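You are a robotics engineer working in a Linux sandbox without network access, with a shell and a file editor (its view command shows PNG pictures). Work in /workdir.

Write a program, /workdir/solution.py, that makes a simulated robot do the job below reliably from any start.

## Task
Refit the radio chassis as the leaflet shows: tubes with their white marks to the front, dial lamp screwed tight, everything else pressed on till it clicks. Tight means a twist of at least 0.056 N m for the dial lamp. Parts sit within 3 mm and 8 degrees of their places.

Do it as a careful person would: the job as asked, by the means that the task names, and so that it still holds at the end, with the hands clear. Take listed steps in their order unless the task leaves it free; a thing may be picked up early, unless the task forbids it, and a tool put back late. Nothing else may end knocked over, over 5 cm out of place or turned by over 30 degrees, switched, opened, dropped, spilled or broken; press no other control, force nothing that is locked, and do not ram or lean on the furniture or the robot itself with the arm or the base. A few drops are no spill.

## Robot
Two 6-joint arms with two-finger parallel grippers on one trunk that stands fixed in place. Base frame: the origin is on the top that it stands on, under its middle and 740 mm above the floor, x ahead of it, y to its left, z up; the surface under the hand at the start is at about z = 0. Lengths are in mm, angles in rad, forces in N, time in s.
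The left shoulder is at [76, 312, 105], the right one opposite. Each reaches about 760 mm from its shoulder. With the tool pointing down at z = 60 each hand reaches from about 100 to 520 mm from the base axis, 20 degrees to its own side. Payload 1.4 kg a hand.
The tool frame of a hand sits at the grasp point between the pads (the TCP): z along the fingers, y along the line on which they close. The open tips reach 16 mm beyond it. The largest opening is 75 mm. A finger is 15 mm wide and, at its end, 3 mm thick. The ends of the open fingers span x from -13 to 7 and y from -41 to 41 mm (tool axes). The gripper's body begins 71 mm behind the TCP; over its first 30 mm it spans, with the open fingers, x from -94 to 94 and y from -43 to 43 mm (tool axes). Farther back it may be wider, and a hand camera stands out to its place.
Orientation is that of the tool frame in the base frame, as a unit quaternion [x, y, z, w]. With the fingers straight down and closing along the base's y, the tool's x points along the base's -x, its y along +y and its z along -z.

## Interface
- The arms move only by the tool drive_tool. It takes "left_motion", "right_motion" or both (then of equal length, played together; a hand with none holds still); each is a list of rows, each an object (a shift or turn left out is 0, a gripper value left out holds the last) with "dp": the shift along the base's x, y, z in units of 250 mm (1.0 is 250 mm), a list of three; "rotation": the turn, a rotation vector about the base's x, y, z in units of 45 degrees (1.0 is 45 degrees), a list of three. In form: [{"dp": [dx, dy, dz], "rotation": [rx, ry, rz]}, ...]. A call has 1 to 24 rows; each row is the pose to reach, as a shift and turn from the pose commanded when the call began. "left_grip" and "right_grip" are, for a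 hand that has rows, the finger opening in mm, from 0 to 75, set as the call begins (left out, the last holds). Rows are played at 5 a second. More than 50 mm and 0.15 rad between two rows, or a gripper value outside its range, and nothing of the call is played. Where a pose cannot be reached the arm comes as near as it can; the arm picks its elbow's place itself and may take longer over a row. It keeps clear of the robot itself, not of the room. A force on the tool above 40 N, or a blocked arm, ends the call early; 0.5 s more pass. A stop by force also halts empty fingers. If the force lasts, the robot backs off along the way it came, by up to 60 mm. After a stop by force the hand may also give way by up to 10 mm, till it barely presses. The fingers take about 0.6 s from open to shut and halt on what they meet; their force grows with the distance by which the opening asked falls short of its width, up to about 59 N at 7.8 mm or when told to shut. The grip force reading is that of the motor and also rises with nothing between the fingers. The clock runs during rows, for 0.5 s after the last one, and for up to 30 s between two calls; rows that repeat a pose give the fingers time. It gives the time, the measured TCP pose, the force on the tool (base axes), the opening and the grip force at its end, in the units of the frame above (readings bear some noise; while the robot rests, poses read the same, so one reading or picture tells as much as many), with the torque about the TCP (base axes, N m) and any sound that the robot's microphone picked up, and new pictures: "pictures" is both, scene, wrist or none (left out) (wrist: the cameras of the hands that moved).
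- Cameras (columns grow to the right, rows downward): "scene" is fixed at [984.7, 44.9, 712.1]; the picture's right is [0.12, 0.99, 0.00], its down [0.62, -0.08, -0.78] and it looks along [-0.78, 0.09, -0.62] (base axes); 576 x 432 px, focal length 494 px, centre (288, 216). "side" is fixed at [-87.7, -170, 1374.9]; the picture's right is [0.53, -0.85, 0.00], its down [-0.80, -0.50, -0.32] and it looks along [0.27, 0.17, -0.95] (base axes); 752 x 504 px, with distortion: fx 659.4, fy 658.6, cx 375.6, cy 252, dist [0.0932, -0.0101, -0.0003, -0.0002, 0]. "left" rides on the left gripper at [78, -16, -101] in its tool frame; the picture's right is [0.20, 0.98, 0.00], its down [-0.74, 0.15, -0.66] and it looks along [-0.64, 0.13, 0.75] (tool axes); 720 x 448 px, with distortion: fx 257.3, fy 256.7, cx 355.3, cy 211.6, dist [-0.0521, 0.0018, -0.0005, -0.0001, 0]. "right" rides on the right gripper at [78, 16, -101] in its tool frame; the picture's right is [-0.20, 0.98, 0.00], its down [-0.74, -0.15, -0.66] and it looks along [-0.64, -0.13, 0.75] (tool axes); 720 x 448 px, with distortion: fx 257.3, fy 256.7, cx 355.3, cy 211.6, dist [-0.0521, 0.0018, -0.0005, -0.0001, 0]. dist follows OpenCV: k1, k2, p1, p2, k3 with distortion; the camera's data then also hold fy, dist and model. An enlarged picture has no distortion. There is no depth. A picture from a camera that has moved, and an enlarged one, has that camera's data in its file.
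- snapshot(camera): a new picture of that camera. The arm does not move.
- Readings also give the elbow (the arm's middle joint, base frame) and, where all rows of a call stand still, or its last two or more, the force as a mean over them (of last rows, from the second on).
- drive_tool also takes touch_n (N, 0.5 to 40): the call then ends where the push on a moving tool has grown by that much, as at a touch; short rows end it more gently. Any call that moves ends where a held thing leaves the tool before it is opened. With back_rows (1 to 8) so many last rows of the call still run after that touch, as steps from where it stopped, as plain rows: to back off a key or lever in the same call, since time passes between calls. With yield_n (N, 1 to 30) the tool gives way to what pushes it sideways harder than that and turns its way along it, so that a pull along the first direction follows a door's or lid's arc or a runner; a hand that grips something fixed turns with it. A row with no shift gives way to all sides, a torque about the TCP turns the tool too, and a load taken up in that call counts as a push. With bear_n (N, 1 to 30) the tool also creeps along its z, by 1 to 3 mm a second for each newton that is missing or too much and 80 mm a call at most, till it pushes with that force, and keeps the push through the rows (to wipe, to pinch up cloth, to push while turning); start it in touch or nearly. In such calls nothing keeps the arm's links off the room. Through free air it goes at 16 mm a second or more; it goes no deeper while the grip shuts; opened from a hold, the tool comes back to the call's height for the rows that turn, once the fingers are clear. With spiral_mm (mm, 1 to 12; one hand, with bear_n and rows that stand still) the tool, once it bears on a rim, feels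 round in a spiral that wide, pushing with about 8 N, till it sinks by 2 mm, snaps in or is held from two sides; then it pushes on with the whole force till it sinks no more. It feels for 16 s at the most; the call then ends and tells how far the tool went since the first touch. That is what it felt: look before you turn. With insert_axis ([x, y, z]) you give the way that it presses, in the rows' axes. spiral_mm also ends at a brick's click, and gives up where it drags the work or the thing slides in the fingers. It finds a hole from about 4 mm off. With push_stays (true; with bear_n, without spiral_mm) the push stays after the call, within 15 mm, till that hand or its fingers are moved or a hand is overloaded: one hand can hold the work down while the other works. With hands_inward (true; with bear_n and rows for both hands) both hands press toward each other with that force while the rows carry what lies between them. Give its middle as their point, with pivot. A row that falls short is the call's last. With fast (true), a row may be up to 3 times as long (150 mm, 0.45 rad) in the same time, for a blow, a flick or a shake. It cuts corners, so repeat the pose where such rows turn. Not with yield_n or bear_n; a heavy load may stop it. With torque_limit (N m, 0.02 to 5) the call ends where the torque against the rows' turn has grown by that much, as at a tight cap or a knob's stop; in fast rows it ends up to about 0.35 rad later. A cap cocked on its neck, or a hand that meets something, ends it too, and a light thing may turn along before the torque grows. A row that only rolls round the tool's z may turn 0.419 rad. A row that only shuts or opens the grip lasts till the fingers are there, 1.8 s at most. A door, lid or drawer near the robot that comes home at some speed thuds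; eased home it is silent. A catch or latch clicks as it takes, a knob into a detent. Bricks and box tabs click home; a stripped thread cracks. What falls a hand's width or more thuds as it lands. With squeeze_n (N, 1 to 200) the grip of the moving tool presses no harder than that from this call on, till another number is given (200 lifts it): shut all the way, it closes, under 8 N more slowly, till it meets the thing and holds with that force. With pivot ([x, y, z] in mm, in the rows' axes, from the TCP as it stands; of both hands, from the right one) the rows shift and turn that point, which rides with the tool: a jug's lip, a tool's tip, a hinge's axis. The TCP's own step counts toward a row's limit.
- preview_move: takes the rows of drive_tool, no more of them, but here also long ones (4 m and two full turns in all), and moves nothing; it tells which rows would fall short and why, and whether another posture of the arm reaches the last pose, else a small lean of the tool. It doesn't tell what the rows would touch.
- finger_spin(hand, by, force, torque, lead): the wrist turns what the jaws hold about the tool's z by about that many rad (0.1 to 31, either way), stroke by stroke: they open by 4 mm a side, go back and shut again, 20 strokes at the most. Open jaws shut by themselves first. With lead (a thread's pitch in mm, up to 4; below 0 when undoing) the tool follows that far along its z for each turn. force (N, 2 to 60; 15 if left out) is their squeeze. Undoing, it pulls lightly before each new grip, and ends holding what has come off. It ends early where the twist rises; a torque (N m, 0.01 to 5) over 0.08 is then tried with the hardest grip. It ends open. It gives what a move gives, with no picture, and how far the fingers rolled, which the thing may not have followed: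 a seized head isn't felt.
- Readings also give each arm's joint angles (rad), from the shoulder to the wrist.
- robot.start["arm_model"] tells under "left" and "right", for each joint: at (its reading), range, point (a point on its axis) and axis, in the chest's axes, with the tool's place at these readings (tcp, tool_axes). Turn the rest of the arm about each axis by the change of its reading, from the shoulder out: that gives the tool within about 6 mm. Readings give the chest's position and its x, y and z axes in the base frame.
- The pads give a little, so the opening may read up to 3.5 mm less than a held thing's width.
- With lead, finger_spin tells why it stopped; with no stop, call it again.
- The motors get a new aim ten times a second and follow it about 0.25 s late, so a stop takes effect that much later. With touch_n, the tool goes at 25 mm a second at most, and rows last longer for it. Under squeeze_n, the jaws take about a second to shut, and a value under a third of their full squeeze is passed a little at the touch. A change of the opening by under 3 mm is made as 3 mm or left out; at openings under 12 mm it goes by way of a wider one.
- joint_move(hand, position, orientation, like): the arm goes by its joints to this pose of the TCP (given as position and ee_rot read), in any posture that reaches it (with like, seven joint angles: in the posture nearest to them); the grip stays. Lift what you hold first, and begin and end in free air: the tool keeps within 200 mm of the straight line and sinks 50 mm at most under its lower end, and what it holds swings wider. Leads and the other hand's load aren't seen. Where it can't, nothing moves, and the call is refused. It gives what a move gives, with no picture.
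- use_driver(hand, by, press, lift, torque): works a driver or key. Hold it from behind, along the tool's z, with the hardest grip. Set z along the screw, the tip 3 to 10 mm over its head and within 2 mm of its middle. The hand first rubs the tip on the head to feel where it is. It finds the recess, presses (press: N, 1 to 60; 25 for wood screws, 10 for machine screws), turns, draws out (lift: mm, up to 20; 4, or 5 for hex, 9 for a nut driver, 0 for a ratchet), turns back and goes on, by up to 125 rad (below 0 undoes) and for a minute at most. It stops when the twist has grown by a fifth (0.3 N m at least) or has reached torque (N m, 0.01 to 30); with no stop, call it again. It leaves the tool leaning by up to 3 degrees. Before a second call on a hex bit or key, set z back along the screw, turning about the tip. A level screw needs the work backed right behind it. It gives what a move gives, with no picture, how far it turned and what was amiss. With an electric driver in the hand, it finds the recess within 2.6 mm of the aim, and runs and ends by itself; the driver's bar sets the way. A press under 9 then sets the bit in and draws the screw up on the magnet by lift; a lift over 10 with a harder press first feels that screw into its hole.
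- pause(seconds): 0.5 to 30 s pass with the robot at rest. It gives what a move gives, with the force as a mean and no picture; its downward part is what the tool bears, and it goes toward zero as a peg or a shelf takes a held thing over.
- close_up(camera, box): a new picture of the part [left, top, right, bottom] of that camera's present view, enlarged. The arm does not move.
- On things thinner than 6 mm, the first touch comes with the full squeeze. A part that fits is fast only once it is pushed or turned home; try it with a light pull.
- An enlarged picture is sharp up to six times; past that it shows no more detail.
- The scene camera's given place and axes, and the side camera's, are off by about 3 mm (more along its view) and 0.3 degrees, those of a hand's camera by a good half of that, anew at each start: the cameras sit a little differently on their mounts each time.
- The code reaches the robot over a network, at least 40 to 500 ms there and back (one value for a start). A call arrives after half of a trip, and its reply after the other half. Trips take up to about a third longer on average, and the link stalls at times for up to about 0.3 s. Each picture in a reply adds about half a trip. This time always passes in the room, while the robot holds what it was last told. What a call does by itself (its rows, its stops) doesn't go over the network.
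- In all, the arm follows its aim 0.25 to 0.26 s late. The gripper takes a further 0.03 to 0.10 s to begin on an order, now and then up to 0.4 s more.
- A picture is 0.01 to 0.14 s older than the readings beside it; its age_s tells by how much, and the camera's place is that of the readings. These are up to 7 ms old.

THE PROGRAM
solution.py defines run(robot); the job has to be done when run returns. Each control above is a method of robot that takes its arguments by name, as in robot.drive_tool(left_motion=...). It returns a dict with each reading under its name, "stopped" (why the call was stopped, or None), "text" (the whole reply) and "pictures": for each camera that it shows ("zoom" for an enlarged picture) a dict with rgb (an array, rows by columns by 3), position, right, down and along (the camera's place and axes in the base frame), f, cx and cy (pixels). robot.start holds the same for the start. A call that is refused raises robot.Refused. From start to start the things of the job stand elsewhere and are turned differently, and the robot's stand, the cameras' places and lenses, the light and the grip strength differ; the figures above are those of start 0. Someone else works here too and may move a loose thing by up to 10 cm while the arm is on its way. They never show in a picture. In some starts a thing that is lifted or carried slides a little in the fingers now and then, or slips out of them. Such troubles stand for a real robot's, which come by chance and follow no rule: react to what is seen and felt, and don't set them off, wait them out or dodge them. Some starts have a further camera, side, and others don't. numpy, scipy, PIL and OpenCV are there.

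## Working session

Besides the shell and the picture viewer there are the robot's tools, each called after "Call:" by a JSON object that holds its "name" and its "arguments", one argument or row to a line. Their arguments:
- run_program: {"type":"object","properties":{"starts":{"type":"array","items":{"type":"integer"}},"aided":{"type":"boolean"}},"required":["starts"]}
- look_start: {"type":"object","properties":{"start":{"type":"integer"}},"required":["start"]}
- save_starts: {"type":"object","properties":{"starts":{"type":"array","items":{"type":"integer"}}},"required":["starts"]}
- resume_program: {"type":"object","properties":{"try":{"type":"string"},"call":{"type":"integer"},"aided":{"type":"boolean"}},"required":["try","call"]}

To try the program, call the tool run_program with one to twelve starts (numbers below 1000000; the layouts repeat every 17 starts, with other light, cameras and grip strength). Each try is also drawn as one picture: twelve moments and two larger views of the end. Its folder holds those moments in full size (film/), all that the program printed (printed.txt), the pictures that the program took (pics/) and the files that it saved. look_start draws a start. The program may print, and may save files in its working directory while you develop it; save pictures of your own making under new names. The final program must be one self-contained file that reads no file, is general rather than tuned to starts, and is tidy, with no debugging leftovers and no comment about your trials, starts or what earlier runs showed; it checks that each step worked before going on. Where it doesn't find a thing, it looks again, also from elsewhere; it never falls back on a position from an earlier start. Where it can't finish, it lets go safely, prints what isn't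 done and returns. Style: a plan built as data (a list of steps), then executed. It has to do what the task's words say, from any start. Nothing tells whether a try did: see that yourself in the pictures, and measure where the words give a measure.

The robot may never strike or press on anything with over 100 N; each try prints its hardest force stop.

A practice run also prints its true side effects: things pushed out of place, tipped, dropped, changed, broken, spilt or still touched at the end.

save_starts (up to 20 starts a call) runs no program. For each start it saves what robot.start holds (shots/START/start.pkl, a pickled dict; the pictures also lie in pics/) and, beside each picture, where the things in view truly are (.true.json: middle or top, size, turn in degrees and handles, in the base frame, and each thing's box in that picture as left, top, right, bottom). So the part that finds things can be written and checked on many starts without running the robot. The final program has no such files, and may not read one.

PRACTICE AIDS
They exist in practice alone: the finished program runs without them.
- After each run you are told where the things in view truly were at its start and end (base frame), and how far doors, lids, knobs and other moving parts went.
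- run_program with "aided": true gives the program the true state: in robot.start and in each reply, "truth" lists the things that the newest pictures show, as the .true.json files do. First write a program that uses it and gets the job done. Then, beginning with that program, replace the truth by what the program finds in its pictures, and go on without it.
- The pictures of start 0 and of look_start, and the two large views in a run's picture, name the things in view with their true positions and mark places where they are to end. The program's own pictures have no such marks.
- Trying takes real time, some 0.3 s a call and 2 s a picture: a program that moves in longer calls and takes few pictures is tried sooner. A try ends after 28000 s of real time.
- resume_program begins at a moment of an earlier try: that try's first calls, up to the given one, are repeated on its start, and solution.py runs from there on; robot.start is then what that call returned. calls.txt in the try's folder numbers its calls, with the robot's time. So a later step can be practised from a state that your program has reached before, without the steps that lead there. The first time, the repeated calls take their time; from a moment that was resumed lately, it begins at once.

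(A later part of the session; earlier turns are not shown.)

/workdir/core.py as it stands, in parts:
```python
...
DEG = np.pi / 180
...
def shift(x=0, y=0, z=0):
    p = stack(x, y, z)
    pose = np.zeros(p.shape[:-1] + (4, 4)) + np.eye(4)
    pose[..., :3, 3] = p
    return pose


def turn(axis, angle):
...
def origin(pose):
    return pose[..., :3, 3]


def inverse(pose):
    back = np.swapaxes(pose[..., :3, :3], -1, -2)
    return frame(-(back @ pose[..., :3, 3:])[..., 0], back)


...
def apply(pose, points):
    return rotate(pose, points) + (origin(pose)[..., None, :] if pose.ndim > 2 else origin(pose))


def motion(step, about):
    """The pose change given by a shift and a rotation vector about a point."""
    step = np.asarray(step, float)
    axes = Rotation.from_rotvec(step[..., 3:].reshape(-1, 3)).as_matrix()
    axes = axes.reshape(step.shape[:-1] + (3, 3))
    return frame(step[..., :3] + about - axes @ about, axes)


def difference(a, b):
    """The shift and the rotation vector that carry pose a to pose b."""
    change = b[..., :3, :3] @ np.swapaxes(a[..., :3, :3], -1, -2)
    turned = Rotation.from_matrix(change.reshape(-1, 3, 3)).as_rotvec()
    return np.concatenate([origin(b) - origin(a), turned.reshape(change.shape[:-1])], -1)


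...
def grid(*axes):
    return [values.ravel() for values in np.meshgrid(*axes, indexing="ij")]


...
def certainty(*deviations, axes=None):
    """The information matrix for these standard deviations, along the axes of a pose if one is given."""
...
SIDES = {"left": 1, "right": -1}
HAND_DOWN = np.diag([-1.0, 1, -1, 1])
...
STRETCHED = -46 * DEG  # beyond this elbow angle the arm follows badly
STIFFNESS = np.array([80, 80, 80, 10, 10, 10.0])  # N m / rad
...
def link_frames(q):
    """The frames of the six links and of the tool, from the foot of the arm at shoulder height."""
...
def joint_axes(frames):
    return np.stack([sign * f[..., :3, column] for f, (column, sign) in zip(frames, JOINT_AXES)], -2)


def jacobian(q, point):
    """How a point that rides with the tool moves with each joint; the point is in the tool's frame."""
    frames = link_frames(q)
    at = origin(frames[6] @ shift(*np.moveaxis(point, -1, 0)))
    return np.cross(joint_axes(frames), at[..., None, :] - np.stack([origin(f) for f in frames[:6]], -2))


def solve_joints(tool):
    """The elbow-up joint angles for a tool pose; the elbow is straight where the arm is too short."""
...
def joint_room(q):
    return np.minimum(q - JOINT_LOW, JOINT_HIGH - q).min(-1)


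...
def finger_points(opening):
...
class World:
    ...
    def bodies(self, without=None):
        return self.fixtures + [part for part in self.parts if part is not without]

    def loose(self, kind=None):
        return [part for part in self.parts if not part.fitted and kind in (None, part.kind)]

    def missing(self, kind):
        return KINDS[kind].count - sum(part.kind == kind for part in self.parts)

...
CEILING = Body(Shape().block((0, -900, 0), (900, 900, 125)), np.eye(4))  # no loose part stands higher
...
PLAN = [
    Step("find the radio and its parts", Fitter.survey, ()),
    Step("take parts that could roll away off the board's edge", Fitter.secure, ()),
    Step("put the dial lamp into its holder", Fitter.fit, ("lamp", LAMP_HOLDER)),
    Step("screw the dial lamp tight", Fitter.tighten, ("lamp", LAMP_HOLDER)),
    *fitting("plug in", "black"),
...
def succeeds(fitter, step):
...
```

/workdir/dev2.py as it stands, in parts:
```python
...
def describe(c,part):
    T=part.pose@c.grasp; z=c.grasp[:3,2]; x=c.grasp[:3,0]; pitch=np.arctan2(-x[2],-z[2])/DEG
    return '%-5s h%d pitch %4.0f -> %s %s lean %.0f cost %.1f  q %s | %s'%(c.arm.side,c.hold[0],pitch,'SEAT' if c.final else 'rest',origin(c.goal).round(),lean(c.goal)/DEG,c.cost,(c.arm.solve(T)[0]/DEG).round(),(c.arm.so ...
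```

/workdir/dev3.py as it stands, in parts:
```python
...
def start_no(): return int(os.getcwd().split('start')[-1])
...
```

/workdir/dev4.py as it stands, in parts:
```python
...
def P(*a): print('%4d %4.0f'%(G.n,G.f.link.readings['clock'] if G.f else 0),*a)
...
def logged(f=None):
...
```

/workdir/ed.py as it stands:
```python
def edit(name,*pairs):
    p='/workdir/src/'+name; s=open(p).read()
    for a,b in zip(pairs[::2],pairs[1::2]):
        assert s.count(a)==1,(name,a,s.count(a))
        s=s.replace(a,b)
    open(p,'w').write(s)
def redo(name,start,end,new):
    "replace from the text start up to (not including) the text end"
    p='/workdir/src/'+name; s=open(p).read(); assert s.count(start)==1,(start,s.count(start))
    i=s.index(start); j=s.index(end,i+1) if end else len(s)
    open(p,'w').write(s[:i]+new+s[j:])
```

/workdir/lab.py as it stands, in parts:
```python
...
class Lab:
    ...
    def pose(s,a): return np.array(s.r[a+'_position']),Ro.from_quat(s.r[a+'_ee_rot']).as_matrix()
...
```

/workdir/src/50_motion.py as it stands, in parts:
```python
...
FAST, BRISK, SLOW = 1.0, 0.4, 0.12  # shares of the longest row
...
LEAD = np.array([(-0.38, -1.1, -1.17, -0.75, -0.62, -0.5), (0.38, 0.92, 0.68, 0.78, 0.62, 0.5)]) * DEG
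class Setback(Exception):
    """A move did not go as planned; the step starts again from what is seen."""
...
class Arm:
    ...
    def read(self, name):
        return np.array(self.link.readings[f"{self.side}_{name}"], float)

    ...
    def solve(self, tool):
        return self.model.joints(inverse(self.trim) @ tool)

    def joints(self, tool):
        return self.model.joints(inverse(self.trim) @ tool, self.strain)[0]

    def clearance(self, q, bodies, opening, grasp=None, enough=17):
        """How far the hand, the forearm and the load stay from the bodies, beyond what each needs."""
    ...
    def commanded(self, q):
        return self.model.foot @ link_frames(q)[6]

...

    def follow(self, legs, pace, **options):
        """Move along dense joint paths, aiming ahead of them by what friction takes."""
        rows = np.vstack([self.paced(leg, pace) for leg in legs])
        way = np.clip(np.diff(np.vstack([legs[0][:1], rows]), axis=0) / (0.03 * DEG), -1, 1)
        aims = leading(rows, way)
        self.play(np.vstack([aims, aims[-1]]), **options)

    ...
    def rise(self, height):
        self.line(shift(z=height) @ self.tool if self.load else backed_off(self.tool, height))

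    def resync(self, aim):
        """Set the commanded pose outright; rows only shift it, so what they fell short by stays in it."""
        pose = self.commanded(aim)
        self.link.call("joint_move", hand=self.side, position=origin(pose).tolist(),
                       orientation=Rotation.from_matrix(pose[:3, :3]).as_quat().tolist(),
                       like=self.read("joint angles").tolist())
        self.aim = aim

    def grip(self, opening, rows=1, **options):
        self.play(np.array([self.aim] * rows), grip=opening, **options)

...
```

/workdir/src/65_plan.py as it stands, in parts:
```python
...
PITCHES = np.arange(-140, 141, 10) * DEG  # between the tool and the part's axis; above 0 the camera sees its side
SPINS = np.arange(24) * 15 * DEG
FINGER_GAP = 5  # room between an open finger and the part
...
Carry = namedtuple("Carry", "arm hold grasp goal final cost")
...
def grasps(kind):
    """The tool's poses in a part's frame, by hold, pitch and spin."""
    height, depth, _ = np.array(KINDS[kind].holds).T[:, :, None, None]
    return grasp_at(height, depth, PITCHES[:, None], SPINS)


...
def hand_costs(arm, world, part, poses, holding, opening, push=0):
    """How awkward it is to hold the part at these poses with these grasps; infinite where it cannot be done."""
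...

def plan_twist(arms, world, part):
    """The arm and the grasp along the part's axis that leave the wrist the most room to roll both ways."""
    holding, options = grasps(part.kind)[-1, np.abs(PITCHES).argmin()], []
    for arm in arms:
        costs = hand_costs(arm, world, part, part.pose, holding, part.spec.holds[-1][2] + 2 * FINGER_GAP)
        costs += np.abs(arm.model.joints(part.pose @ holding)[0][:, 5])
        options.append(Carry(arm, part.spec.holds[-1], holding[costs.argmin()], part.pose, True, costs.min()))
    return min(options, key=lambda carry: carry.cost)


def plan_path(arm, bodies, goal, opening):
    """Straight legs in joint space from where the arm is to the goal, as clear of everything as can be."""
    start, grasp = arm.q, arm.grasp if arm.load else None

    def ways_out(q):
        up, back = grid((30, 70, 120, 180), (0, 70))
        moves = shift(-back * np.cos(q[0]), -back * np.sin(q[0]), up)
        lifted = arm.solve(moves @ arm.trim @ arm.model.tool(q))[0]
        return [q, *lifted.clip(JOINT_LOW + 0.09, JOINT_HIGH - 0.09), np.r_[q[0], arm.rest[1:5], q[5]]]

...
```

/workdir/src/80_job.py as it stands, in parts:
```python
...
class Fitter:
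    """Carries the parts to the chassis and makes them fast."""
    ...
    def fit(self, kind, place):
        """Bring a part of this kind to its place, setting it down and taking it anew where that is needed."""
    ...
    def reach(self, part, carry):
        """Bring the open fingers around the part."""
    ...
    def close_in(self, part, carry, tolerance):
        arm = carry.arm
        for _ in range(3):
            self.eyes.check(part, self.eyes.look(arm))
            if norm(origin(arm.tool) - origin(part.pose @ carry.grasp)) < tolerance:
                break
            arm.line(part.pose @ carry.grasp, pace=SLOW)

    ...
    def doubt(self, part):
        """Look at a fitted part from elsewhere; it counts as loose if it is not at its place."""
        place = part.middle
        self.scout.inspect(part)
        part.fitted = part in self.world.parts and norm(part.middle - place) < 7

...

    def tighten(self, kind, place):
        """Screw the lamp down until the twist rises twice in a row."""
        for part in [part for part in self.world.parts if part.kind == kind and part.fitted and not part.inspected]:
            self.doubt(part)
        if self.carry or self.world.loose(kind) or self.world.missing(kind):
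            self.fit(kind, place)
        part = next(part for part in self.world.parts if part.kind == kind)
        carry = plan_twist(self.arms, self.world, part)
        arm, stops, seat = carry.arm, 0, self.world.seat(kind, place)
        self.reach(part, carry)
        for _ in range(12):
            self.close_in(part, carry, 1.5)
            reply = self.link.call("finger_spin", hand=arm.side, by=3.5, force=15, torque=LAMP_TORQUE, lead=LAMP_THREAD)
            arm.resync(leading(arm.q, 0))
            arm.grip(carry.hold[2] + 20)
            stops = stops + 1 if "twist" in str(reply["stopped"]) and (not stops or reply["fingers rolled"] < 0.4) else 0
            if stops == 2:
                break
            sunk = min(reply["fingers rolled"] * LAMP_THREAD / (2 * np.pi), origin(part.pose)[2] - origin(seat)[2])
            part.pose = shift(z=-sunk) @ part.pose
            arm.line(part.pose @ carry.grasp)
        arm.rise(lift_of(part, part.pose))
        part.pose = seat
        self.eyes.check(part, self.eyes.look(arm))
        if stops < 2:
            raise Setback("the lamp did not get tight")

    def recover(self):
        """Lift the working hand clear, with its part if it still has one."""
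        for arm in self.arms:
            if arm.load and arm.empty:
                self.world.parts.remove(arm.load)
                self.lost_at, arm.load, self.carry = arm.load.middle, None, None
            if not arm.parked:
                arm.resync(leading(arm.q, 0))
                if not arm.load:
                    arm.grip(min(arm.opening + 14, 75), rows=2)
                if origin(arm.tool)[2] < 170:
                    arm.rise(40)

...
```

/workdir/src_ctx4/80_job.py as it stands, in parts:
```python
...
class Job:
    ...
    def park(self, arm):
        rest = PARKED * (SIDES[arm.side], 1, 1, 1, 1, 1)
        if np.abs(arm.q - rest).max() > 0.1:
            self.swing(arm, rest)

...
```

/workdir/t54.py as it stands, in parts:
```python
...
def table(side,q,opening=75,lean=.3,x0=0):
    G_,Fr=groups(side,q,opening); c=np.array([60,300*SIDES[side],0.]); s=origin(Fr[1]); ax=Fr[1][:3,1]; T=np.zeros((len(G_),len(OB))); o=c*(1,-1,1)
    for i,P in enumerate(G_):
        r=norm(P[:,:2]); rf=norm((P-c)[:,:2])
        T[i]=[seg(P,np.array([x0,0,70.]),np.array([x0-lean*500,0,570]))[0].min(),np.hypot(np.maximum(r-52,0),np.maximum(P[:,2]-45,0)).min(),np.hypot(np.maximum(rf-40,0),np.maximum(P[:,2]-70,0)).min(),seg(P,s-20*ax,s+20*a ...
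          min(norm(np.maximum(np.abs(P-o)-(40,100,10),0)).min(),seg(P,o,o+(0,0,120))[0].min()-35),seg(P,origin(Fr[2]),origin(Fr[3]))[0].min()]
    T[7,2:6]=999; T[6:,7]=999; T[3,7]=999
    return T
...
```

```bash
cd /workdir && for s in 17 41 27 29 30 100 33 20 21 28; do echo "== $s"; grep -E "insp |replanned|RESCUE" runs/018_start$s/log.txt | grep -vE "plan (black|small|large)" | grep -E "insp |replanned" | cut -c6-175; done
```

```text
== 17
  97   plan shield@[ 203. -103.   29.] lean 90 insp right h58 pitch   60 -> rest [170. -60.   0.] lean 0 cost 5.7  q [ 33.  25.  18. -21. -19.  38.] | [ 95. -14.  53. -58
 149   plan lamp@[266. 407.  16.] lean 83 insp RESCUE left cost 15.6 0.7s
 164     replanned [ 298. -184.   18.] lean 90 False
 206   plan lamp@[ 295. -166.   17.] lean 83 insp right h25 pitch   70 -> SEAT [311. 213.  56.] lean 0 cost 6.5  q [ 48.  11.  27. -34.  12. -63.] | [ 78.  36.  -3. -90. 
 776   plan cover@[507.  67.  17.] lean 90 insp left  h50 pitch   60 -> rest [ 290. -120.    9.] lean 0 cost 9.7  q [ -13.   30.   13.  -69.   24. -111.] | [-78.  32.  -2
 843   plan cover@[ 288. -119.   40.] lean 0 insp left  h42 pitch   20 -> SEAT [390.  89.  49.] lean 0 cost 0.1  q [-62.  36. -19. -40.   0.  -4.] | [-31.  17.   1. -36. 
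 922   plan cover@[ 359. -179.   27.] lean 89 insp right h42 pitch   90 -> rest [ 323. -136.   27.] lean 90 cost 9.9  q [ 28.  21.  10. -33.  -0. -36.] | [ 16.  10.  25. 
 978   plan cover@[ 335. -167.   26.] lean 89 insp right h42 pitch  -50 -> rest [ 290. -180.    9.] lean 0 cost 5.5  q [  10.   15.   22.  -28.  -38. -105.] | [  67.  -11
1027   plan cover@[ 289. -184.   40.] lean 0 insp right h42 pitch   20 -> SEAT [398. -19.  49.] lean 0 cost 0.4  q [ 25.  -9.  38. -44. -15. -48.] | [ 39.  28. -14. -34. 
1094   plan shield@[170. -60.  45.] lean 0 insp left  h58 pitch   20 -> SEAT [330.   3.  49.] lean 0 cost 0.7  q [-76.  15.  11. -46.  -9. -30.] | [-48.  17.  -3. -37.   
1170   plan shield@[ 405. -254.   30.] lean 91 insp right h58 pitch  -50 -> rest [170. -60.   0.] lean 0 cost 5.6  q [ 14.  -7.  49. -81.  17.  21.] | [ 30.  -2.  55. -54
1224   plan shield@[168. -60.  45.] lean 0 insp left  h58 pitch   20 -> SEAT [386. 145.  49.] lean 0 cost 0.4  q [-75.  14.  12. -48.  -4. -16.] | [-25.   8.   8. -38.   
1385   plan knob@[ 422. -143.   19.] lean 0 insp right h11 pitch   30 -> SEAT [254. 188.  65.] lean 0 cost 2.4  q [ 16.  27.   3. -32. -30. -88.] | [ 69.  38. -26. -44.  
1449   plan knob@[ 283. -255.   19.] lean 0 insp right h11 pitch   20 -> SEAT [259. 119.  65.] lean 0 cost 1.2  q [  8. -14.  48. -48. -15. -50.] | [ 66.  34. -21. -34.  
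1514   plan knob@[ 189. -290.   16.] lean 94 insp right h11 pitch -120 -> rest [ 159. -219.   15.] lean 90 cost 8.8  q [  1.   9.  40. -23.  -1.   5.] | [-10. -15.  63. -
1572   plan knob@[ 156. -209.   16.] lean 94 insp right h11 pitch   60 -> SEAT [264.  49.  65.] lean 0 cost 3.9  q [ 80.   9.  46. -27.  18. -28.] | [ 78.  13.  22. -62. 
== 41
 100   plan cover@[ 201. -395.   24.] lean 80 insp right h42 pitch   50 -> rest [ 290. -240.    9.] lean 0 cost 6.3  q [ -2.  11.  37. -25.  21. -36.] | [ 24. -41.  69. -
 145   plan lamp@[276. 316.  33.] lean 0 insp left  h25 pitch   10 -> SEAT [346. 119.  56.] lean 0 cost 0.6  q [  5.  -8.  40. -39.   3.   5.] | [-30.  16.   3. -26.  -3.
 848   plan cover@[ 287. -240.   40.] lean 0 insp right h42 pitch   30 -> SEAT [413. -12.  49.] lean 0 cost 1.2  q [  6. -17.  46. -46. -23. -51.] | [ 35.  30. -16. -32. 
 903   plan cover@[ 344. -209.   27.] lean 90 insp right h50 pitch  -60 -> rest [ 290. -300.    9.] lean 0 cost 5.9  q [ 16. -11.  49. -67.  -3.  -6.] | [-41.  23.  37. -
 948   plan cover@[ 287. -296.   40.] lean 0 insp right h42 pitch   20 -> SEAT [ 410. -120.   49.] lean 0 cost 0.1  q [ -1. -15.  43. -45.  -9. -30.] | [ 29.  20.  -2. -3
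1008   plan shield@[ 384. -379.   29.] lean 90 insp right h58 pitch  -50 -> rest [ 350. -240.    9.] lean 0 cost 5.0  q [  2.  15.  22. -38.  41.  87.] | [-20.  12.  38. 
1053   plan shield@[ 347. -239.   53.] lean 0 insp right h58 pitch   20 -> SEAT [345. -91.  49.] lean 0 cost 0.3  q [ 13.  -2.  29. -46.   5.  12.] | [ 36.   9.   7. -36.
1118   plan shield@[ 452. -299.   29.] lean 91 insp right h58 pitch  100 -> rest [ 273. -169.   29.] lean 90 cost 12.7  q [ -2.  33.  -8. -32.   6.  35.] | [ 15.  -0.  36
1165   plan shield@[ 287. -209.   29.] lean 91 insp right h58 pitch   60 -> rest [ 290. -180.    9.] lean 0 cost 7.7  q [ -7.  17.  29. -28. -25.  56.] | [ 48. -35.  68. 
1211   plan shield@[ 287. -183.   53.] lean 0 insp left  h58 pitch   40 -> SEAT [414.  44.  49.] lean 0 cost 3.0  q [-66.  35. -13. -58. -12. -18.] | [-43.  21.  -3. -41.
1282   plan knob@[ 260. -328.   19.] lean 0 insp right h11 pitch   20 -> SEAT [288. 101.  65.] lean 0 cost 1.1  q [-10. -20.  53. -50.  -8. -24.] | [ 61.  34. -21. -32.  
1328   plan knob@[ 347. -307.   19.] lean 0 insp right h11 pitch   10 -> SEAT [286.  31.  65.] lean 0 cost 0.9  q [ -3.   8.  27. -40.   9.  56.] | [ 56.  29. -15. -24.  
1396   plan knob@[ 198. -260.   17.] lean 29 insp right h11 pitch   -0 -> SEAT [284. -39.  65.] lean 0 cost 1.7  q [ -6. -57.  71. -41.  -8.  40.] | [ 56.  15.   6. -21. 
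1414   plan knob@[ 198. -260.   16.] lean 30 insp right h11 pitch  -30 -> SEAT [284. -39.  65.] lean 0 cost 4.4  q [-20. -16.  57. -38. -24.  17.] | [ 71.  11.  21. -34. 
== 27
  97   plan cover@[212. -61.  26.] lean 88 insp right h42 pitch  -90 -> rest [184.  48.  18.] lean 90 cost 9.9  q [  66.    2.   34.  -39.    2. -104.] | [ 71.  23.  10. 
 150   plan shield@[ 470. -246.   28.] lean 90 insp right h58 pitch  -50 -> rest [290. -60.   9.] lean 0 cost 5.8  q [ 15.  11.  30. -77.  24.  27.] | [ 19.  24.  22. -32
 196   plan lamp@[303. 441.  16.] lean 84 insp RESCUE left cost 15.8 0.5s
 213     replanned [118. 574.   8.] lean 90 False
 238   plan lamp@[126. 546.  10.] lean 83 insp left  h25 pitch  -40 -> SEAT [345. 239.  56.] lean 0 cost 9.5  q [ 74. -35.  71. -78.  -3.  -7.] | [ 16.   4.  34. -35.  38
 261   plan lamp@[126. 546.  10.] lean 81 insp left  h25 pitch  -50 -> rest [272. 434.  12.] lean 0 cost 10.5  q [ 75. -22.  59. -66.  -1.  -6.] | [ 69.   8.  50. -44.  4
 296   plan lamp@[273. 434.  32.] lean 0 insp left  h25 pitch   10 -> SEAT [345. 239.  56.] lean 0 cost 0.5  q [ 31.  -1.  32. -38.  -7. -27.] | [-15.   7.  14. -27.   4.
 783   plan cover@[152.  54.  18.] lean 89 insp left  h42 pitch  -50 -> rest [170. 120.   0.] lean 0 cost 5.1  q [-85. -10.  51. -60. -36. -55.] | [-103.    4.   55.  -42
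== 29
 186   plan cover@[171.  54.  26.] lean 89 insp right h50 pitch  -60 -> rest [ 230. -120.    9.] lean 0 cost 6.1  q [ 76.  -0.  39. -73.  -2. -30.] | [  94.  -21.   77.  
 246   plan lamp@[221. 462.  33.] lean 0 insp left  h25 pitch   10 -> SEAT [292. 270.  56.] lean 0 cost 0.6  q [ 45.  -6.  37. -35.  -8. -41.] | [ -9.  -6.  27. -26.   6.
 834   plan cover@[ 229. -121.   40.] lean 0 insp left  h42 pitch   20 -> SEAT [365. 142.  49.] lean 0 cost 0.1  q [-69.  35. -17. -31. -10. -34.] | [-26.  10.  10. -34. 
 898   plan cover@[382. -82.  25.] lean 90 insp right h50 pitch  -90 -> rest [364. -63.  27.] lean 90 cost 9.7  q [ 31.  25.   5. -31.   0. 100.] | [ 39.  23.   7. -31.  
 933   plan cover@[334. -79.  27.] lean 89 insp right h50 pitch  -50 -> rest [350. -60.   9.] lean 0 cost 5.1  q [ 46.  -8.  49. -80.  15.  21.] | [ 16.  34.   7. -25. -4
 968   plan cover@[348. -62.  40.] lean 0 insp left  h42 pitch   20 -> SEAT [368.  34.  49.] lean 0 cost 0.1  q [-52.  37. -21. -30. -11. -32.] | [-40.  22.  -5. -34.   2
1020   plan shield@[ 313. -213.   29.] lean 90 insp right h58 pitch   90 -> rest [318. -79.  29.] lean 90 cost 8.9  q [ 18.  12.  22. -35.  -0.   6.] | [ 24.  12.  23. -3
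1032   plan shield@[ 313. -213.   29.] lean 90 insp right h58 pitch   90 -> rest [318. -79.  29.] lean 90 cost 8.5  q [ 18.  12.  22. -36.  -0.   6.] | [ 24.  12.  23. -3
1032   plan shield@[179. -33.  30.] lean 90 insp left  h72 pitch  -70 -> rest [230. 540.   9.] lean 0 cost 6.9  q [-63.  14.  17. -38.  20.  65.] | [ 89.  10.  51. -60.  
1090   plan shield@[233. 537.  53.] lean 0 insp left  h58 pitch   20 -> SEAT [301.  60.  49.] lean 0 cost 0.4  q [ 48.   3.  23. -30. -20. -67.] | [-45.   7.  10. -34.   
1150   plan shield@[ 313. -213.   30.] lean 90 insp right h58 pitch   90 -> rest [ 363. -124.   29.] lean 90 cost 10.2  q [ 18.  12.  22. -35.  -0.   6.] | [ 14.  18.  15
1185   plan shield@[ 380. -165.   29.] lean 90 insp right h58 pitch   50 -> rest [350. -60.   9.] lean 0 cost 5.7  q [ -2.  34.   9. -25. -35.  62.] | [ 53.  -0.  36. -73
1219   plan shield@[347. -63.  53.] lean 0 insp left  h72 pitch   30 -> SEAT [364. 198.  49.] lean 0 cost 1.0  q [-55.  29. -12. -38. -17. -33.] | [-22.  -5.  21. -41. -1
1278   plan knob@[280. -42.  19.] lean 0 insp left  h11 pitch   10 -> SEAT [235. 248.  65.] lean 0 cost 1.0  q [-57.  33.  -8. -32.   5.  21.] | [-18. -17.  37. -25.   5.
1335   plan knob@[  66. -139.   10.] lean 0 insp left  h11 pitch   10 -> SEAT [236. 178.  65.] lean 0 cost 0.8  q [-87.  40. -19. -22.  -8. -68.] | [-36. -10.  32. -26.  
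1390   plan knob@[ 221. -210.   20.] lean 0 insp right h11 pitch   20 -> SEAT [238. 108.  65.] lean 0 cost 1.1  q [ 34. -29.  57. -46.  12.  34.] | [ 70.  31. -18. -27.  
== 30
 175   plan cover@[ 485. -260.   25.] lean 105 insp right h42 pitch  120 -> rest [ 302. -239.   27.] lean 90 cost 11.5  q [  8.  36. -11. -38.   2. -13.] | [  13.    3.  
 264   plan shield@[ 255. -398.   26.] lean 100 insp right h72 pitch   70 -> rest [ 290. -360.    9.] lean 0 cost 6.5  q [-47.  29.  13. -14. -16.  27.] | [-50. -24.  61.
 304   plan shield@[ 480. -190.   28.] lean 80 insp right h58 pitch  -50 -> rest [ 410. -300.    9.] lean 0 cost 5.7  q [ 17.  22.  13. -59.  11.  18.] | [ 26.  29.  14. 
 349   plan lamp@[269. 312.  33.] lean 0 insp left  h25 pitch   10 -> SEAT [343. 117.  56.] lean 0 cost 0.6  q [  6. -13.  42. -28. -10. -98.] | [-35.  14.   5. -27.   7.
1071   plan cover@[ 295. -207.   26.] lean 89 insp left  h42 pitch  -50 -> rest [170. 120.   0.] lean 0 cost 6.6  q [-65.  38. -10. -69.   3.   2.] | [-106.    3.   55.  
== 100
 120   plan shield@[ 469. -113.   31.] lean 103 insp right h58 pitch  130 -> rest [172. -26.  20.] lean 90 cost 9.9  q [ 27.  36. -10. -46.  16.  20.] | [ 62.   3.  41. -
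 185   plan lamp@[263. 509.  33.] lean 0 insp left  h25 pitch   10 -> SEAT [337. 315.  56.] lean 0 cost 0.6  q [ 46.   4.  26. -41.   7.  47.] | [  3.  -2.  22. -34.   0.
 858   plan cover@[ 329. -112.   26.] lean 89 insp right h50 pitch  -50 -> rest [ 290. -120.    9.] lean 0 cost 5.6  q [  18.   19.   17.  -29.  -40. -100.] | [  5.   4. 
 916   plan cover@[ 288. -119.   40.] lean 0 insp left  h42 pitch   20 -> SEAT [407. 186.  49.] lean 0 cost 0.1  q [-63.  37. -20. -41.  -5. -16.] | [-17.  11.   8. -38. 
 998   plan cover@[ 437. -175.   25.] lean 90 insp right h50 pitch  -50 -> rest [350. -60.   9.] lean 0 cost 5.5  q [  3.  26.   9. -44. -43. -51.] | [ 14.  27.  18. -42.
1052   plan cover@[349. -63.  40.] lean 0 insp left  h42 pitch   20 -> SEAT [407.  78.  49.] lean 0 cost 0.3  q [-54.  35. -17. -38. -12. -36.] | [-35.  21.  -5. -37. -11
1131   plan shield@[143.  10.  21.] lean 90 insp left  h58 pitch  -50 -> rest [170. 120.   0.] lean 0 cost 4.9  q [-79. -18.  58. -85.  -4.  -6.] | [-109.    1.   52.  -3
1187     replanned [170. 120.   0.] lean 0 False
== 33
 107   plan lamp@[283. 321.  33.] lean 0 insp left  h25 pitch   10 -> SEAT [358. 125.  56.] lean 0 cost 0.6  q [  7.  -8.  38. -39.  -4. -22.] | [-31.  16.   2. -27.   6.
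 812   plan cover@[ 259. -200.   27.] lean 89 insp left  h42 pitch   50 -> rest [ 290. -180.    9.] lean 0 cost 7.9  q [-84.  50. -22. -39. -36. 107.] | [-61.  27.   8. -
 898   plan cover@[ 287. -177.   40.] lean 0 insp left  h42 pitch   30 -> SEAT [428.  -4.  49.] lean 0 cost 2.8  q [-64.  40. -23. -48.  -0.  -4.] | [-43.  32. -19. -36. 
 987   plan cover@[ 344. -211.   26.] lean 90 insp right h50 pitch  110 -> rest [ 278. -181.   27.] lean 90 cost 9.2  q [ 17.   6.  30. -50. -16. -44.] | [ 20.  -2.  36. 
1043   plan cover@[ 287. -211.   26.] lean 90 insp right h50 pitch   50 -> SEAT [ 427. -112.   49.] lean 0 cost 4.1  q [-13.  23.  27. -25. -33.  49.] | [ 13.  20.   3. -
1114   plan shield@[ 451. -350.   29.] lean 91 insp right h72 pitch   70 -> rest [ 410. -300.    9.] lean 0 cost 5.9  q [-26.  43. -15. -23. -27.  43.] | [-25.  10.  31. 
1165   plan shield@[ 408. -298.   54.] lean 0 insp right h58 pitch   20 -> SEAT [361. -85.  49.] lean 0 cost 0.3  q [ -0.   9.  17. -46.  -2.   1.] | [ 35.  13.   4. -36.
1230   plan shield@[ 422. -212.   29.] lean 90 insp right h72 pitch   70 -> rest [ 290. -180.    9.] lean 0 cost 9.7  q [ -4.  41. -15. -15. -19.  56.] | [ 61.  -5.  45. 
1277   plan shield@[ 288. -181.   53.] lean 0 insp left  h72 pitch   40 -> SEAT [428.  52.  49.] lean 0 cost 3.8  q [-67.  32. -14. -57. -13. -18.] | [-41.  21.  -7. -38.
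1354   plan knob@[ 202. -374.   10.] lean 0 insp right h11 pitch   20 -> SEAT [300. 106.  65.] lean 0 cost 1.1  q [-22. -20.  54. -31.  18. 100.] | [ 59.  36. -24. -32.  
1407   plan knob@[ 383. -359.   19.] lean 0 insp right h11 pitch   10 -> SEAT [300.  36.  65.] lean 0 cost 0.9  q [-13.  16.  18. -35.   9.  77.] | [ 54.  32. -19. -24.  
1470   plan knob@[ 148. -280.   10.] lean 0 insp right h11 pitch  -10 -> SEAT [299. -34.  65.] lean 0 cost 1.7  q [-14. -21.  58. -28.  -7.  31.] | [ 59.  18.   5. -23.  
1498   plan knob@[ 148. -280.   10.] lean 0 insp right h11 pitch  -10 -> SEAT [299. -34.  65.] lean 0 cost 4.8  q [-14. -21.  58. -28.  -7.  31.] | [ 59.  18.   5. -23.  
1514   plan knob@[ 148. -281.   11.] lean 0 insp right h11 pitch  -30 -> SEAT [299. -34.  65.] lean 0 cost 4.9  q [-41.  -5.  58. -27. -18.  31.] | [ 68.  21.   8. -25.  
1532   plan knob@[ 148. -280.   11.] lean 0 insp right h11 pitch  -10 -> SEAT [299. -34.  65.] lean 0 cost 7.8  q [-14. -21.  58. -28.  -7.  31.] | [ 59.  18.   5. -23.  
== 20
  98   plan lamp@[263. 405.  33.] lean 0 insp left  h25 pitch   10 -> SEAT [338. 210.  56.] lean 0 cost 0.6  q [ 27.  -3.  34. -37.  -1.  -5.] | [-17.   8.  12. -26.   2.
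 790   plan cover@[ 415. -269.   27.] lean 90 insp right h50 pitch   60 -> rest [ 290. -120.    9.] lean 0 cost 6.1  q [-14.  42. -10. -14. -25.  59.] | [ 58. -16.  58. -
 833   plan cover@[ 290. -121.   40.] lean 0 insp left  h42 pitch   20 -> SEAT [407.  81.  49.] lean 0 cost 0.3  q [-59.  39. -24. -33.   0.  -2.] | [-29.  26. -11. -29. 
 892   plan cover@[ 295. -217.   27.] lean 90 insp right h50 pitch   60 -> rest [ 350. -180.    9.] lean 0 cost 6.5  q [ -2.  29.  11. -16. -19.  41.] | [ -0.  12.  27. -
 935   plan cover@[ 351. -182.   40.] lean 0 insp right h42 pitch   30 -> SEAT [407. -27.  49.] lean 0 cost 0.8  q [ 21.  -3.  36. -61.  -4.  -7.] | [ 33.  30. -15. -30. 
1013   plan shield@[ 379. -104.   29.] lean 91 insp right h58 pitch   50 -> SEAT [341.  -0.  49.] lean 0 cost 4.1  q [  8.  22.  29. -56. -40. 104.] | [ 33.  19.   3. -41
1076   plan shield@[ 595. -133.   21.] lean 90 insp right h72 pitch   60 -> rest [ 290. -120.    9.] lean 0 cost 8.6  q [  2.  61. -43. -31. -30.  90.] | [ 52. -27.  62. 
1120   plan shield@[ 286. -120.   53.] lean 0 insp left  h72 pitch   30 -> SEAT [407. 137.  49.] lean 0 cost 1.1  q [-62.  30. -14. -40. -15. -31.] | [-26.  11.   5. -40.
1190   plan knob@[ 197. -103.   16.] lean 29 insp left  h11 pitch   20 -> SEAT [280. 190.  65.] lean 0 cost 0.7  q [-79.  27.   5. -41.  -9.  73.] | [-27.  -8.  31. -31. 
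1247   plan knob@[ 255. -283.   20.] lean 2 insp right h11 pitch   20 -> SEAT [279. 120.  65.] lean 0 cost 1.3  q [  7. -21.  53. -49.   6.  22.] | [ 62.  39. -30. -28.  
1291   plan knob@[ 211. -204.   21.] lean 2 insp right h11 pitch   20 -> SEAT [279.  50.  65.] lean 0 cost 0.6  q [ 34. -23.  54. -44.  13.  49.] | [ 59.  27. -10. -30.  
== 21
 100   plan shield@[426. -79.  28.] lean 102 insp right h58 pitch  110 -> rest [ 228. -124.   29.] lean 90 cost 9.9  q [ 27.  37. -14. -34.   1.  37.] | [ 37.  -6.  41. -
 146   plan cover@[ 420. -221.   27.] lean 89 insp right h50 pitch  -50 -> rest [110. -60.   0.] lean 0 cost 6.9  q [ -4.  10.  30. -61. -39. -36.] | [121.  -6.  60. -54.
 210   plan lamp@[210. 412.  33.] lean 0 insp left  h25 pitch   10 -> SEAT [286. 218.  56.] lean 0 cost 0.6  q [ 38. -15.  44. -27. -11. -96.] | [-22.  -5.  26. -26.   8.
 706   plan cover@[113. -62.  32.] lean 0 insp left  h42 pitch   20 -> SEAT [357.  90.  49.] lean 0 cost 0.1  q [-84.  21.   5. -29. -19. -82.] | [-34.  13.   6. -37.  10
 795   plan cover@[355. -92.  26.] lean 90 insp right h42 pitch -100 -> rest [ 482. -226.   18.] lean 90 cost 9.4  q [ 25.  25.   9. -32. -12.  79.] | [ 12.  42. -16. -21
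 850   plan cover@[ 469. -253.   18.] lean 89 insp right h50 pitch   50 -> SEAT [358. -18.  49.] lean 0 cost 4.2  q [-19.  27.  21. -55. -41.  99.] | [ 28.  16.   7. -41.
 916   plan shield@[ 294. -142.   30.] lean 90 insp right h72 pitch  -70 -> rest [ 230. -120.    9.] lean 0 cost 5.3  q [ 23.   3.  32. -37. -23. -86.] | [ 94.   4.  62. 
 978   plan shield@[ 230. -122.   53.] lean 0 insp right h58 pitch   20 -> SEAT [292.   8.  49.] lean 0 cost 0.3  q [ 45. -16.  40. -46.  -7. -11.] | [ 52.  14.   2. -38.
1035   plan shield@[ 346. -267.   29.] lean 90 insp right h58 pitch   60 -> rest [ 230. -120.    9.] lean 0 cost 5.5  q [ 27.  28.  12. -22.  20. -43.] | [ 77. -23.  57. 
1079   plan shield@[ 227. -122.   53.] lean 0 insp left  h58 pitch   20 -> SEAT [357. 146.  49.] lean 0 cost 0.4  q [-69.  34. -18. -34.  -7. -22.] | [-26.   7.  10. -35.
1157   plan knob@[  77. -148.   11.] lean 0 insp left  h11 pitch   10 -> SEAT [228. 198.  65.] lean 0 cost 1.2  q [-86.  42. -22. -23.  -8. -70.] | [-34. -14.  35. -25.  
1165   plan knob@[  77. -148.   11.] lean 0 insp left  h11 pitch   10 -> SEAT [228. 198.  65.] lean 0 cost 1.2  q [-86.  42. -22. -23.  -8. -70.] | [-34. -14.  35. -25.  
1165   plan knob@[ 188. -117.   20.] lean 0 insp left  h11 pitch   10 -> SEAT [228. 198.  65.] lean 0 cost 1.0  q [-74.  40. -20. -25.  10.  61.] | [-34. -14.  35. -25.  
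1238   plan knob@[  77. -147.   11.] lean 0 insp right h11 pitch   20 -> SEAT [229. 128.  65.] lean 0 cost 1.2  q [ 90. -37.  62. -46.   8.  32.] | [ 70.  33. -21. -31.  
1285   plan knob@[ 185. -250.   20.] lean 0 insp right h11 pitch   10 -> SEAT [230.  58.  65.] lean 0 cost 0.6  q [ 26. -33.  58. -30. -12. -75.] | [ 64.  26. -10. -27.  
1323   plan knob@[ 185. -250.   20.] lean 0 insp right h11 pitch   10 -> SEAT [230.  58.  65.] lean 0 cost 0.6  q [ 17. -32.  58. -36.   3.  35.] | [ 63.  26.  -9. -27.  
== 28
 102   plan cover@[222.  38.  26.] lean 88 insp right h42 pitch  -90 -> rest [184.  93.  18.] lean 90 cost 9.8  q [ 69.  27.   2. -27.   0. -83.] | [ 71.  34.  -6. -26.  
 155   plan shield@[ 476. -136.   29.] lean 91 insp right h72 pitch  100 -> rest [172. -71.  20.] lean 90 cost 10.8  q [ 13.  44. -24. -32. -11.  25.] | [ 74.  11.  24. -
 213   plan lamp@[299. 371.  16.] lean 73 insp left  h25 pitch -140 -> SEAT [348. 187.  56.] lean 0 cost inf  q [  44.   96.    5.   65.   30. -120.] | [-17.  99. -32.  7
 226   plan lamp@[299. 370.  16.] lean 80 insp RESCUE left cost 20.8 0.5s
 244     replanned [147. 221.   8.] lean 90 False
 273   plan lamp@[163. 254.   8.] lean 85 insp left  h25 pitch   60 -> SEAT [348. 187.  56.] lean 0 cost 5.5  q [-66.  -7.  56. -29. -16.  42.] | [-45.  -6.  41. -57. -57
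 293   plan lamp@[164. 254.   8.] lean 84 insp left  h25 pitch   60 -> SEAT [348. 187.  56.] lean 0 cost 9.0  q [-66.  -8.  56. -29. -16.  42.] | [-35. -26.  61. -88. -30
 312   plan lamp@[164. 254.   8.] lean 83 insp left  h25 pitch   60 -> SEAT [348. 187.  56.] lean 0 cost 12.2  q [-66.  -9.  56. -29. -15.  43.] | [-42. -18.  53. -77. -4
 333   plan lamp@[164. 254.   8.] lean 82 insp left  h25 pitch  -90 -> rest [174. 203.   8.] lean 90 cost 12.5  q [  5. -25.  61. -29.   6. -65.] | [-33. -20.  55. -34.  
 351   plan lamp@[164. 254.   8.] lean 83 insp left  h25 pitch   90 -> rest [174. 203.   8.] lean 90 cost 12.5  q [-36. -32.  61. -28.   7.  74.] | [-66. -28.  60. -30.  
```

```bash
cd /workdir && cp -r src src_ctx6a
python3 - <<'E'
from ed import *
edit('50_motion.py','''    def follow(self, legs, pace, **options):''','''    def twist(self, q):
        """The torque about the tool's axis that has kept the joints short of these angles."""
        levers = np.c_[jacobian(q, np.zeros(3)) / 1000, joint_axes(link_frames(q))]
        friction = STIFFNESS * (LEAD[1] - LEAD[0]) / 4
        weighted = levers.T / friction ** 2
        prior = certainty(5, 5, 5, 0.1, 0.1, 1, axes=link_frames(q)[6])
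        return np.linalg.solve(weighted @ levers + prior, weighted @ (STIFFNESS * (q - self.q)))[3:] @ link_frames(q)[6][:3, 2]

    def follow(self, legs, pace, **options):''')
redo('65_plan.py','def plan_twist','def plan_path','''def plan_twist(arms, world, part):
    """The arm and the first grasp of the longest stroke about the part's axis, and the angle of that stroke."""
    hold, options = part.spec.holds[-1], []
    for arm in arms:
        for holding in grasps(part.kind)[-1, np.abs(PITCHES - 5 * DEG) < 20 * DEG]:
            ends = hand_costs(arm, world, part, part.pose, holding, hold[2] + 2 * FINGER_GAP)
            q, room = arm.model.joints(part.pose @ holding)
            free = (room > 0.07) & (arm.clearance(q, world.bodies(part), hold[2] + 20) > 3)
            for first, steps in zip(*grid(np.flatnonzero(np.isfinite(ends)), np.arange(2, 13))):
                way = (first - np.arange(steps + 1)) % len(SPINS)
                if free[way].all() and np.abs(np.diff(q[way, 5])).max() < 1:
                    cost = ends[way[[0, -1]]].mean() + 24 / steps + 40 * (1 + holding[0, 2, 2])
                    options.append((Carry(arm, hold, holding[first], part.pose, True, cost), SPINS[steps]))
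    if not options:
        raise Setback(f"no hand has room to turn the {part.spec.name}")
    return min(options, key=lambda option: option[0].cost)


''')
redo('80_job.py','    def tighten','    def recover','''    def roll(self, arm, part, angle, pace):
        """Turn the hand clockwise about the part's axis; tell what twist that takes at the end."""
        path = arm.joints(motion(np.outer(np.linspace(0, angle, 40), (0, 0, 0, 0, 0, -1)), origin(part.pose)) @ arm.tool)
        arm.follow([path], pace)
        return arm.twist(path[-1])

    def tighten(self, kind, place):
        """Screw the lamp down in a light grip, until the fingers slip on it under twice the twist that is asked."""
        for part in [part for part in self.world.parts if part.kind == kind and part.fitted and not part.inspected]:
            self.doubt(part)
        if self.carry or self.world.loose(kind) or self.world.missing(kind):
            self.fit(kind, place)
        part = next(part for part in self.world.parts if part.kind == kind)
        carry, stroke = plan_twist(self.arms, self.world, part)
        arm = carry.arm
        self.reach(part, carry)
''')
E
python3 build.py; cat > solution.py <<'E'
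import sys,os; os.environ['OMP_NUM_THREADS']=os.environ['OPENBLAS_NUM_THREADS']='1'; sys.path.insert(0,'/workdir')
from dev4 import *
def lamp_test(robot):
    f=Fitter(robot); S=start_no(); sq={25:10,22:10,33:14,100:7,21:10}.get(S,10); pace={21:1.0,33:.5}.get(S,.7)
    for s in (PLAN[0],PLAN[2]): succeeds(f,s)
    part=next(p for p in f.world.parts if p.kind=='lamp'); carry,stroke=plan_twist(f.arms,f.world,part); arm=carry.arm
    P('TWIST',describe(carry,part),stroke/DEG); f.reach(part,carry); out=[]
    def lamp(): return [(t['yaw'],t['centre'][2]) for t in f.link.readings['truth'] if 'lamp' in t['name']],[t['centre'][:2] for t in f.link.readings['truth'] if 'chassis' in t['name']]
    for k in range(9):
        arm.grip(0,rows=5,squeeze_n=sq); start=arm.tool; P('  held',(arm.q/DEG).round(),arm.read('gripper_force'),lamp())
        for j in range(3):
            path=arm.joints(motion(np.outer(np.linspace(j,j+1,20)*stroke/3,(0,0,-.3,0,0,-1)),origin(part.pose))@start)
            arm.follow([path],pace); out.append((k,j,path[-1],arm.q,arm.aim,lamp()))
            P('  EXP',k,j,'T %.3f'%arm.twist(path[-1]),((path[-1]-arm.q)/DEG).round(2).tolist(),'ft',arm.read('ft_force'),arm.read('ft_torque').tolist(),lamp())
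        arm.grip(37,rows=2)
        if 'crack' in f.link.sounds: break
        part.pose=shift(z=max(-.6,56.3-origin(part.pose)[2]))@part.pose
        path=arm.joints(part.pose@turn('z',np.linspace(-stroke,0,40))@carry.grasp); arm.follow([path],FAST)
        f.close_in(part,carry,1.5)
    arm.rise(45); pickle.dump(out,open('twist.pkl','wb'))
def probe(robot):
    import t54
    f=Fitter(robot); f.arms.park([CEILING]); arm=f.arms[start_no()%2]; rng=np.random.default_rng(start_no()+5); out=[]; sd=SIDES[arm.side]
    home=np.array([0,0,0.1,-0.5,0,0.]); arm.follow([np.linspace(arm.q,home,40)],FAST); arm.resync(home); t0=time.time()
    R=np.array([9,6,1,-3,-9,0,30,30])[:,None]+np.array([35,0,7,29,25,13,8,20])
    def gap(q): return (t54.table(arm.side,q,75,.05)-R).min()
    while time.time()-t0<1100:
        n=400; T=shift(rng.uniform(40,280,n),sd*rng.uniform(-150,520,n),rng.uniform(5,150,n))@turn('z',rng.uniform(0,7,n))@turn('y',rng.uniform(0,1.1,n))@turn('z',rng.uniform(0,7,n))@HAND_DOWN
        q=solve_joints(inverse(arm.model.foot)@T); q=q[(joint_room(q)>.04)&(q[:,2]>STRETCHED)&(apply(T,np.vstack([arm.palm,finger_points(50)]))[...,2].min(1)>0)]
        for t in q:
            if not -16<gap(t)<0: continue
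            path=np.linspace(home,t,120); i=119
            while i>2 and gap(path[i])<30: i-=1
            rows=np.vstack([np.linspace(home,path[i],6)[1:],np.linspace(path[i],t,20)[1:]])
            steps=difference(arm.commanded(home),arm.commanded(rows))
            try: r=robot.preview_move(**{arm.side+'_motion':[{'dp':(s[:3]/250).tolist(),'rotation':(s[3:]/(45*DEG)).tolist()} for s in steps]})
            except robot.Refused as e: print('refused',e); continue
            out.append((arm.side,rows,r['text']))
    pickle.dump(out,open('probe.pkl','wb')); print(len(out))
run=logged(probe if 'start' in os.getcwd() and start_no()<4 else lamp_test)
E
cat > t56.py <<'E'
from dev4 import *
import t20
E
sed -n 1,30p t20.py
```

```text
from dev2 import STEPS
from dev4 import *
for L in map(int,sys.argv[1:]):
    f=Fitter(FakeRobot(load_start(L))); w=f.world=reworld(pickle.load(open('worlds/%d.pkl'%L,'rb'))); arms=f.arms
    o='L%-2d'%L; t00=time.time()
    for p in w.parts: p.keyed=bool(p.spec.mark)
    def move(c,p):
        global o
        if c.goal is None:
            T=p.pose@c.grasp; print('   L%d rescue'%L,ps(p),c.arm.side,'hold',np.round(c.hold,1),'aside %.1f'%apply(inverse(c.grasp),np.array([0,0,c.hold[0]]))[1],'tool z',T[:3,2],'y',T[:3,1],'gap %.1f'%c.arm.clearance(c.arm.solve(T)[0][None],w.bodies(p),c.hold[2]+10)[0],'cost %.1f'%c.cost); o+='*'
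            c.arm.load,c.arm.grasp=p,c.grasp; c=replan_carry(w,c); c.arm.load=None
        if '-v' in os.environ.get('V',''): print('%-6s'%p.kind,describe(c,p))
        p.pose=c.goal; o+=c.arm.side[0] if lean(c.goal)<.5 else c.arm.side[0].upper(); return c.final
    for p in w.parts:
        if w.may_roll_off(p): c=f.plan(p,w.seat(p.kind,PLACES[p.kind][0]),False); o+=' (%s %.1f'%(p.kind[:2],c.cost); move(c,p); o+=')'
    for kind,at in STEPS:
        seat=w.seat(kind,at); t0=time.time()
        c,p=min([(f.plan(p,seat),p) for p in w.loose(kind)],key=lambda o:o[0].cost)
        o+=' %s %.1f'%(kind[:2],c.cost)
        for i in range(5):
            if np.isinf(c.cost): print('   NO PLAN',ps(p),p.pose[:3,2]); break
            if move(c,p): break
            c=f.plan(p,seat)
        p.pose=seat; p.fitted=True
        if kind=='lamp': c=plan_twist(arms,w,p); o+=' tw %.1f%s'%(c.cost,c.arm.side[0])
    print(o,'t%.0f'%(time.time()-t00),flush=True)
```

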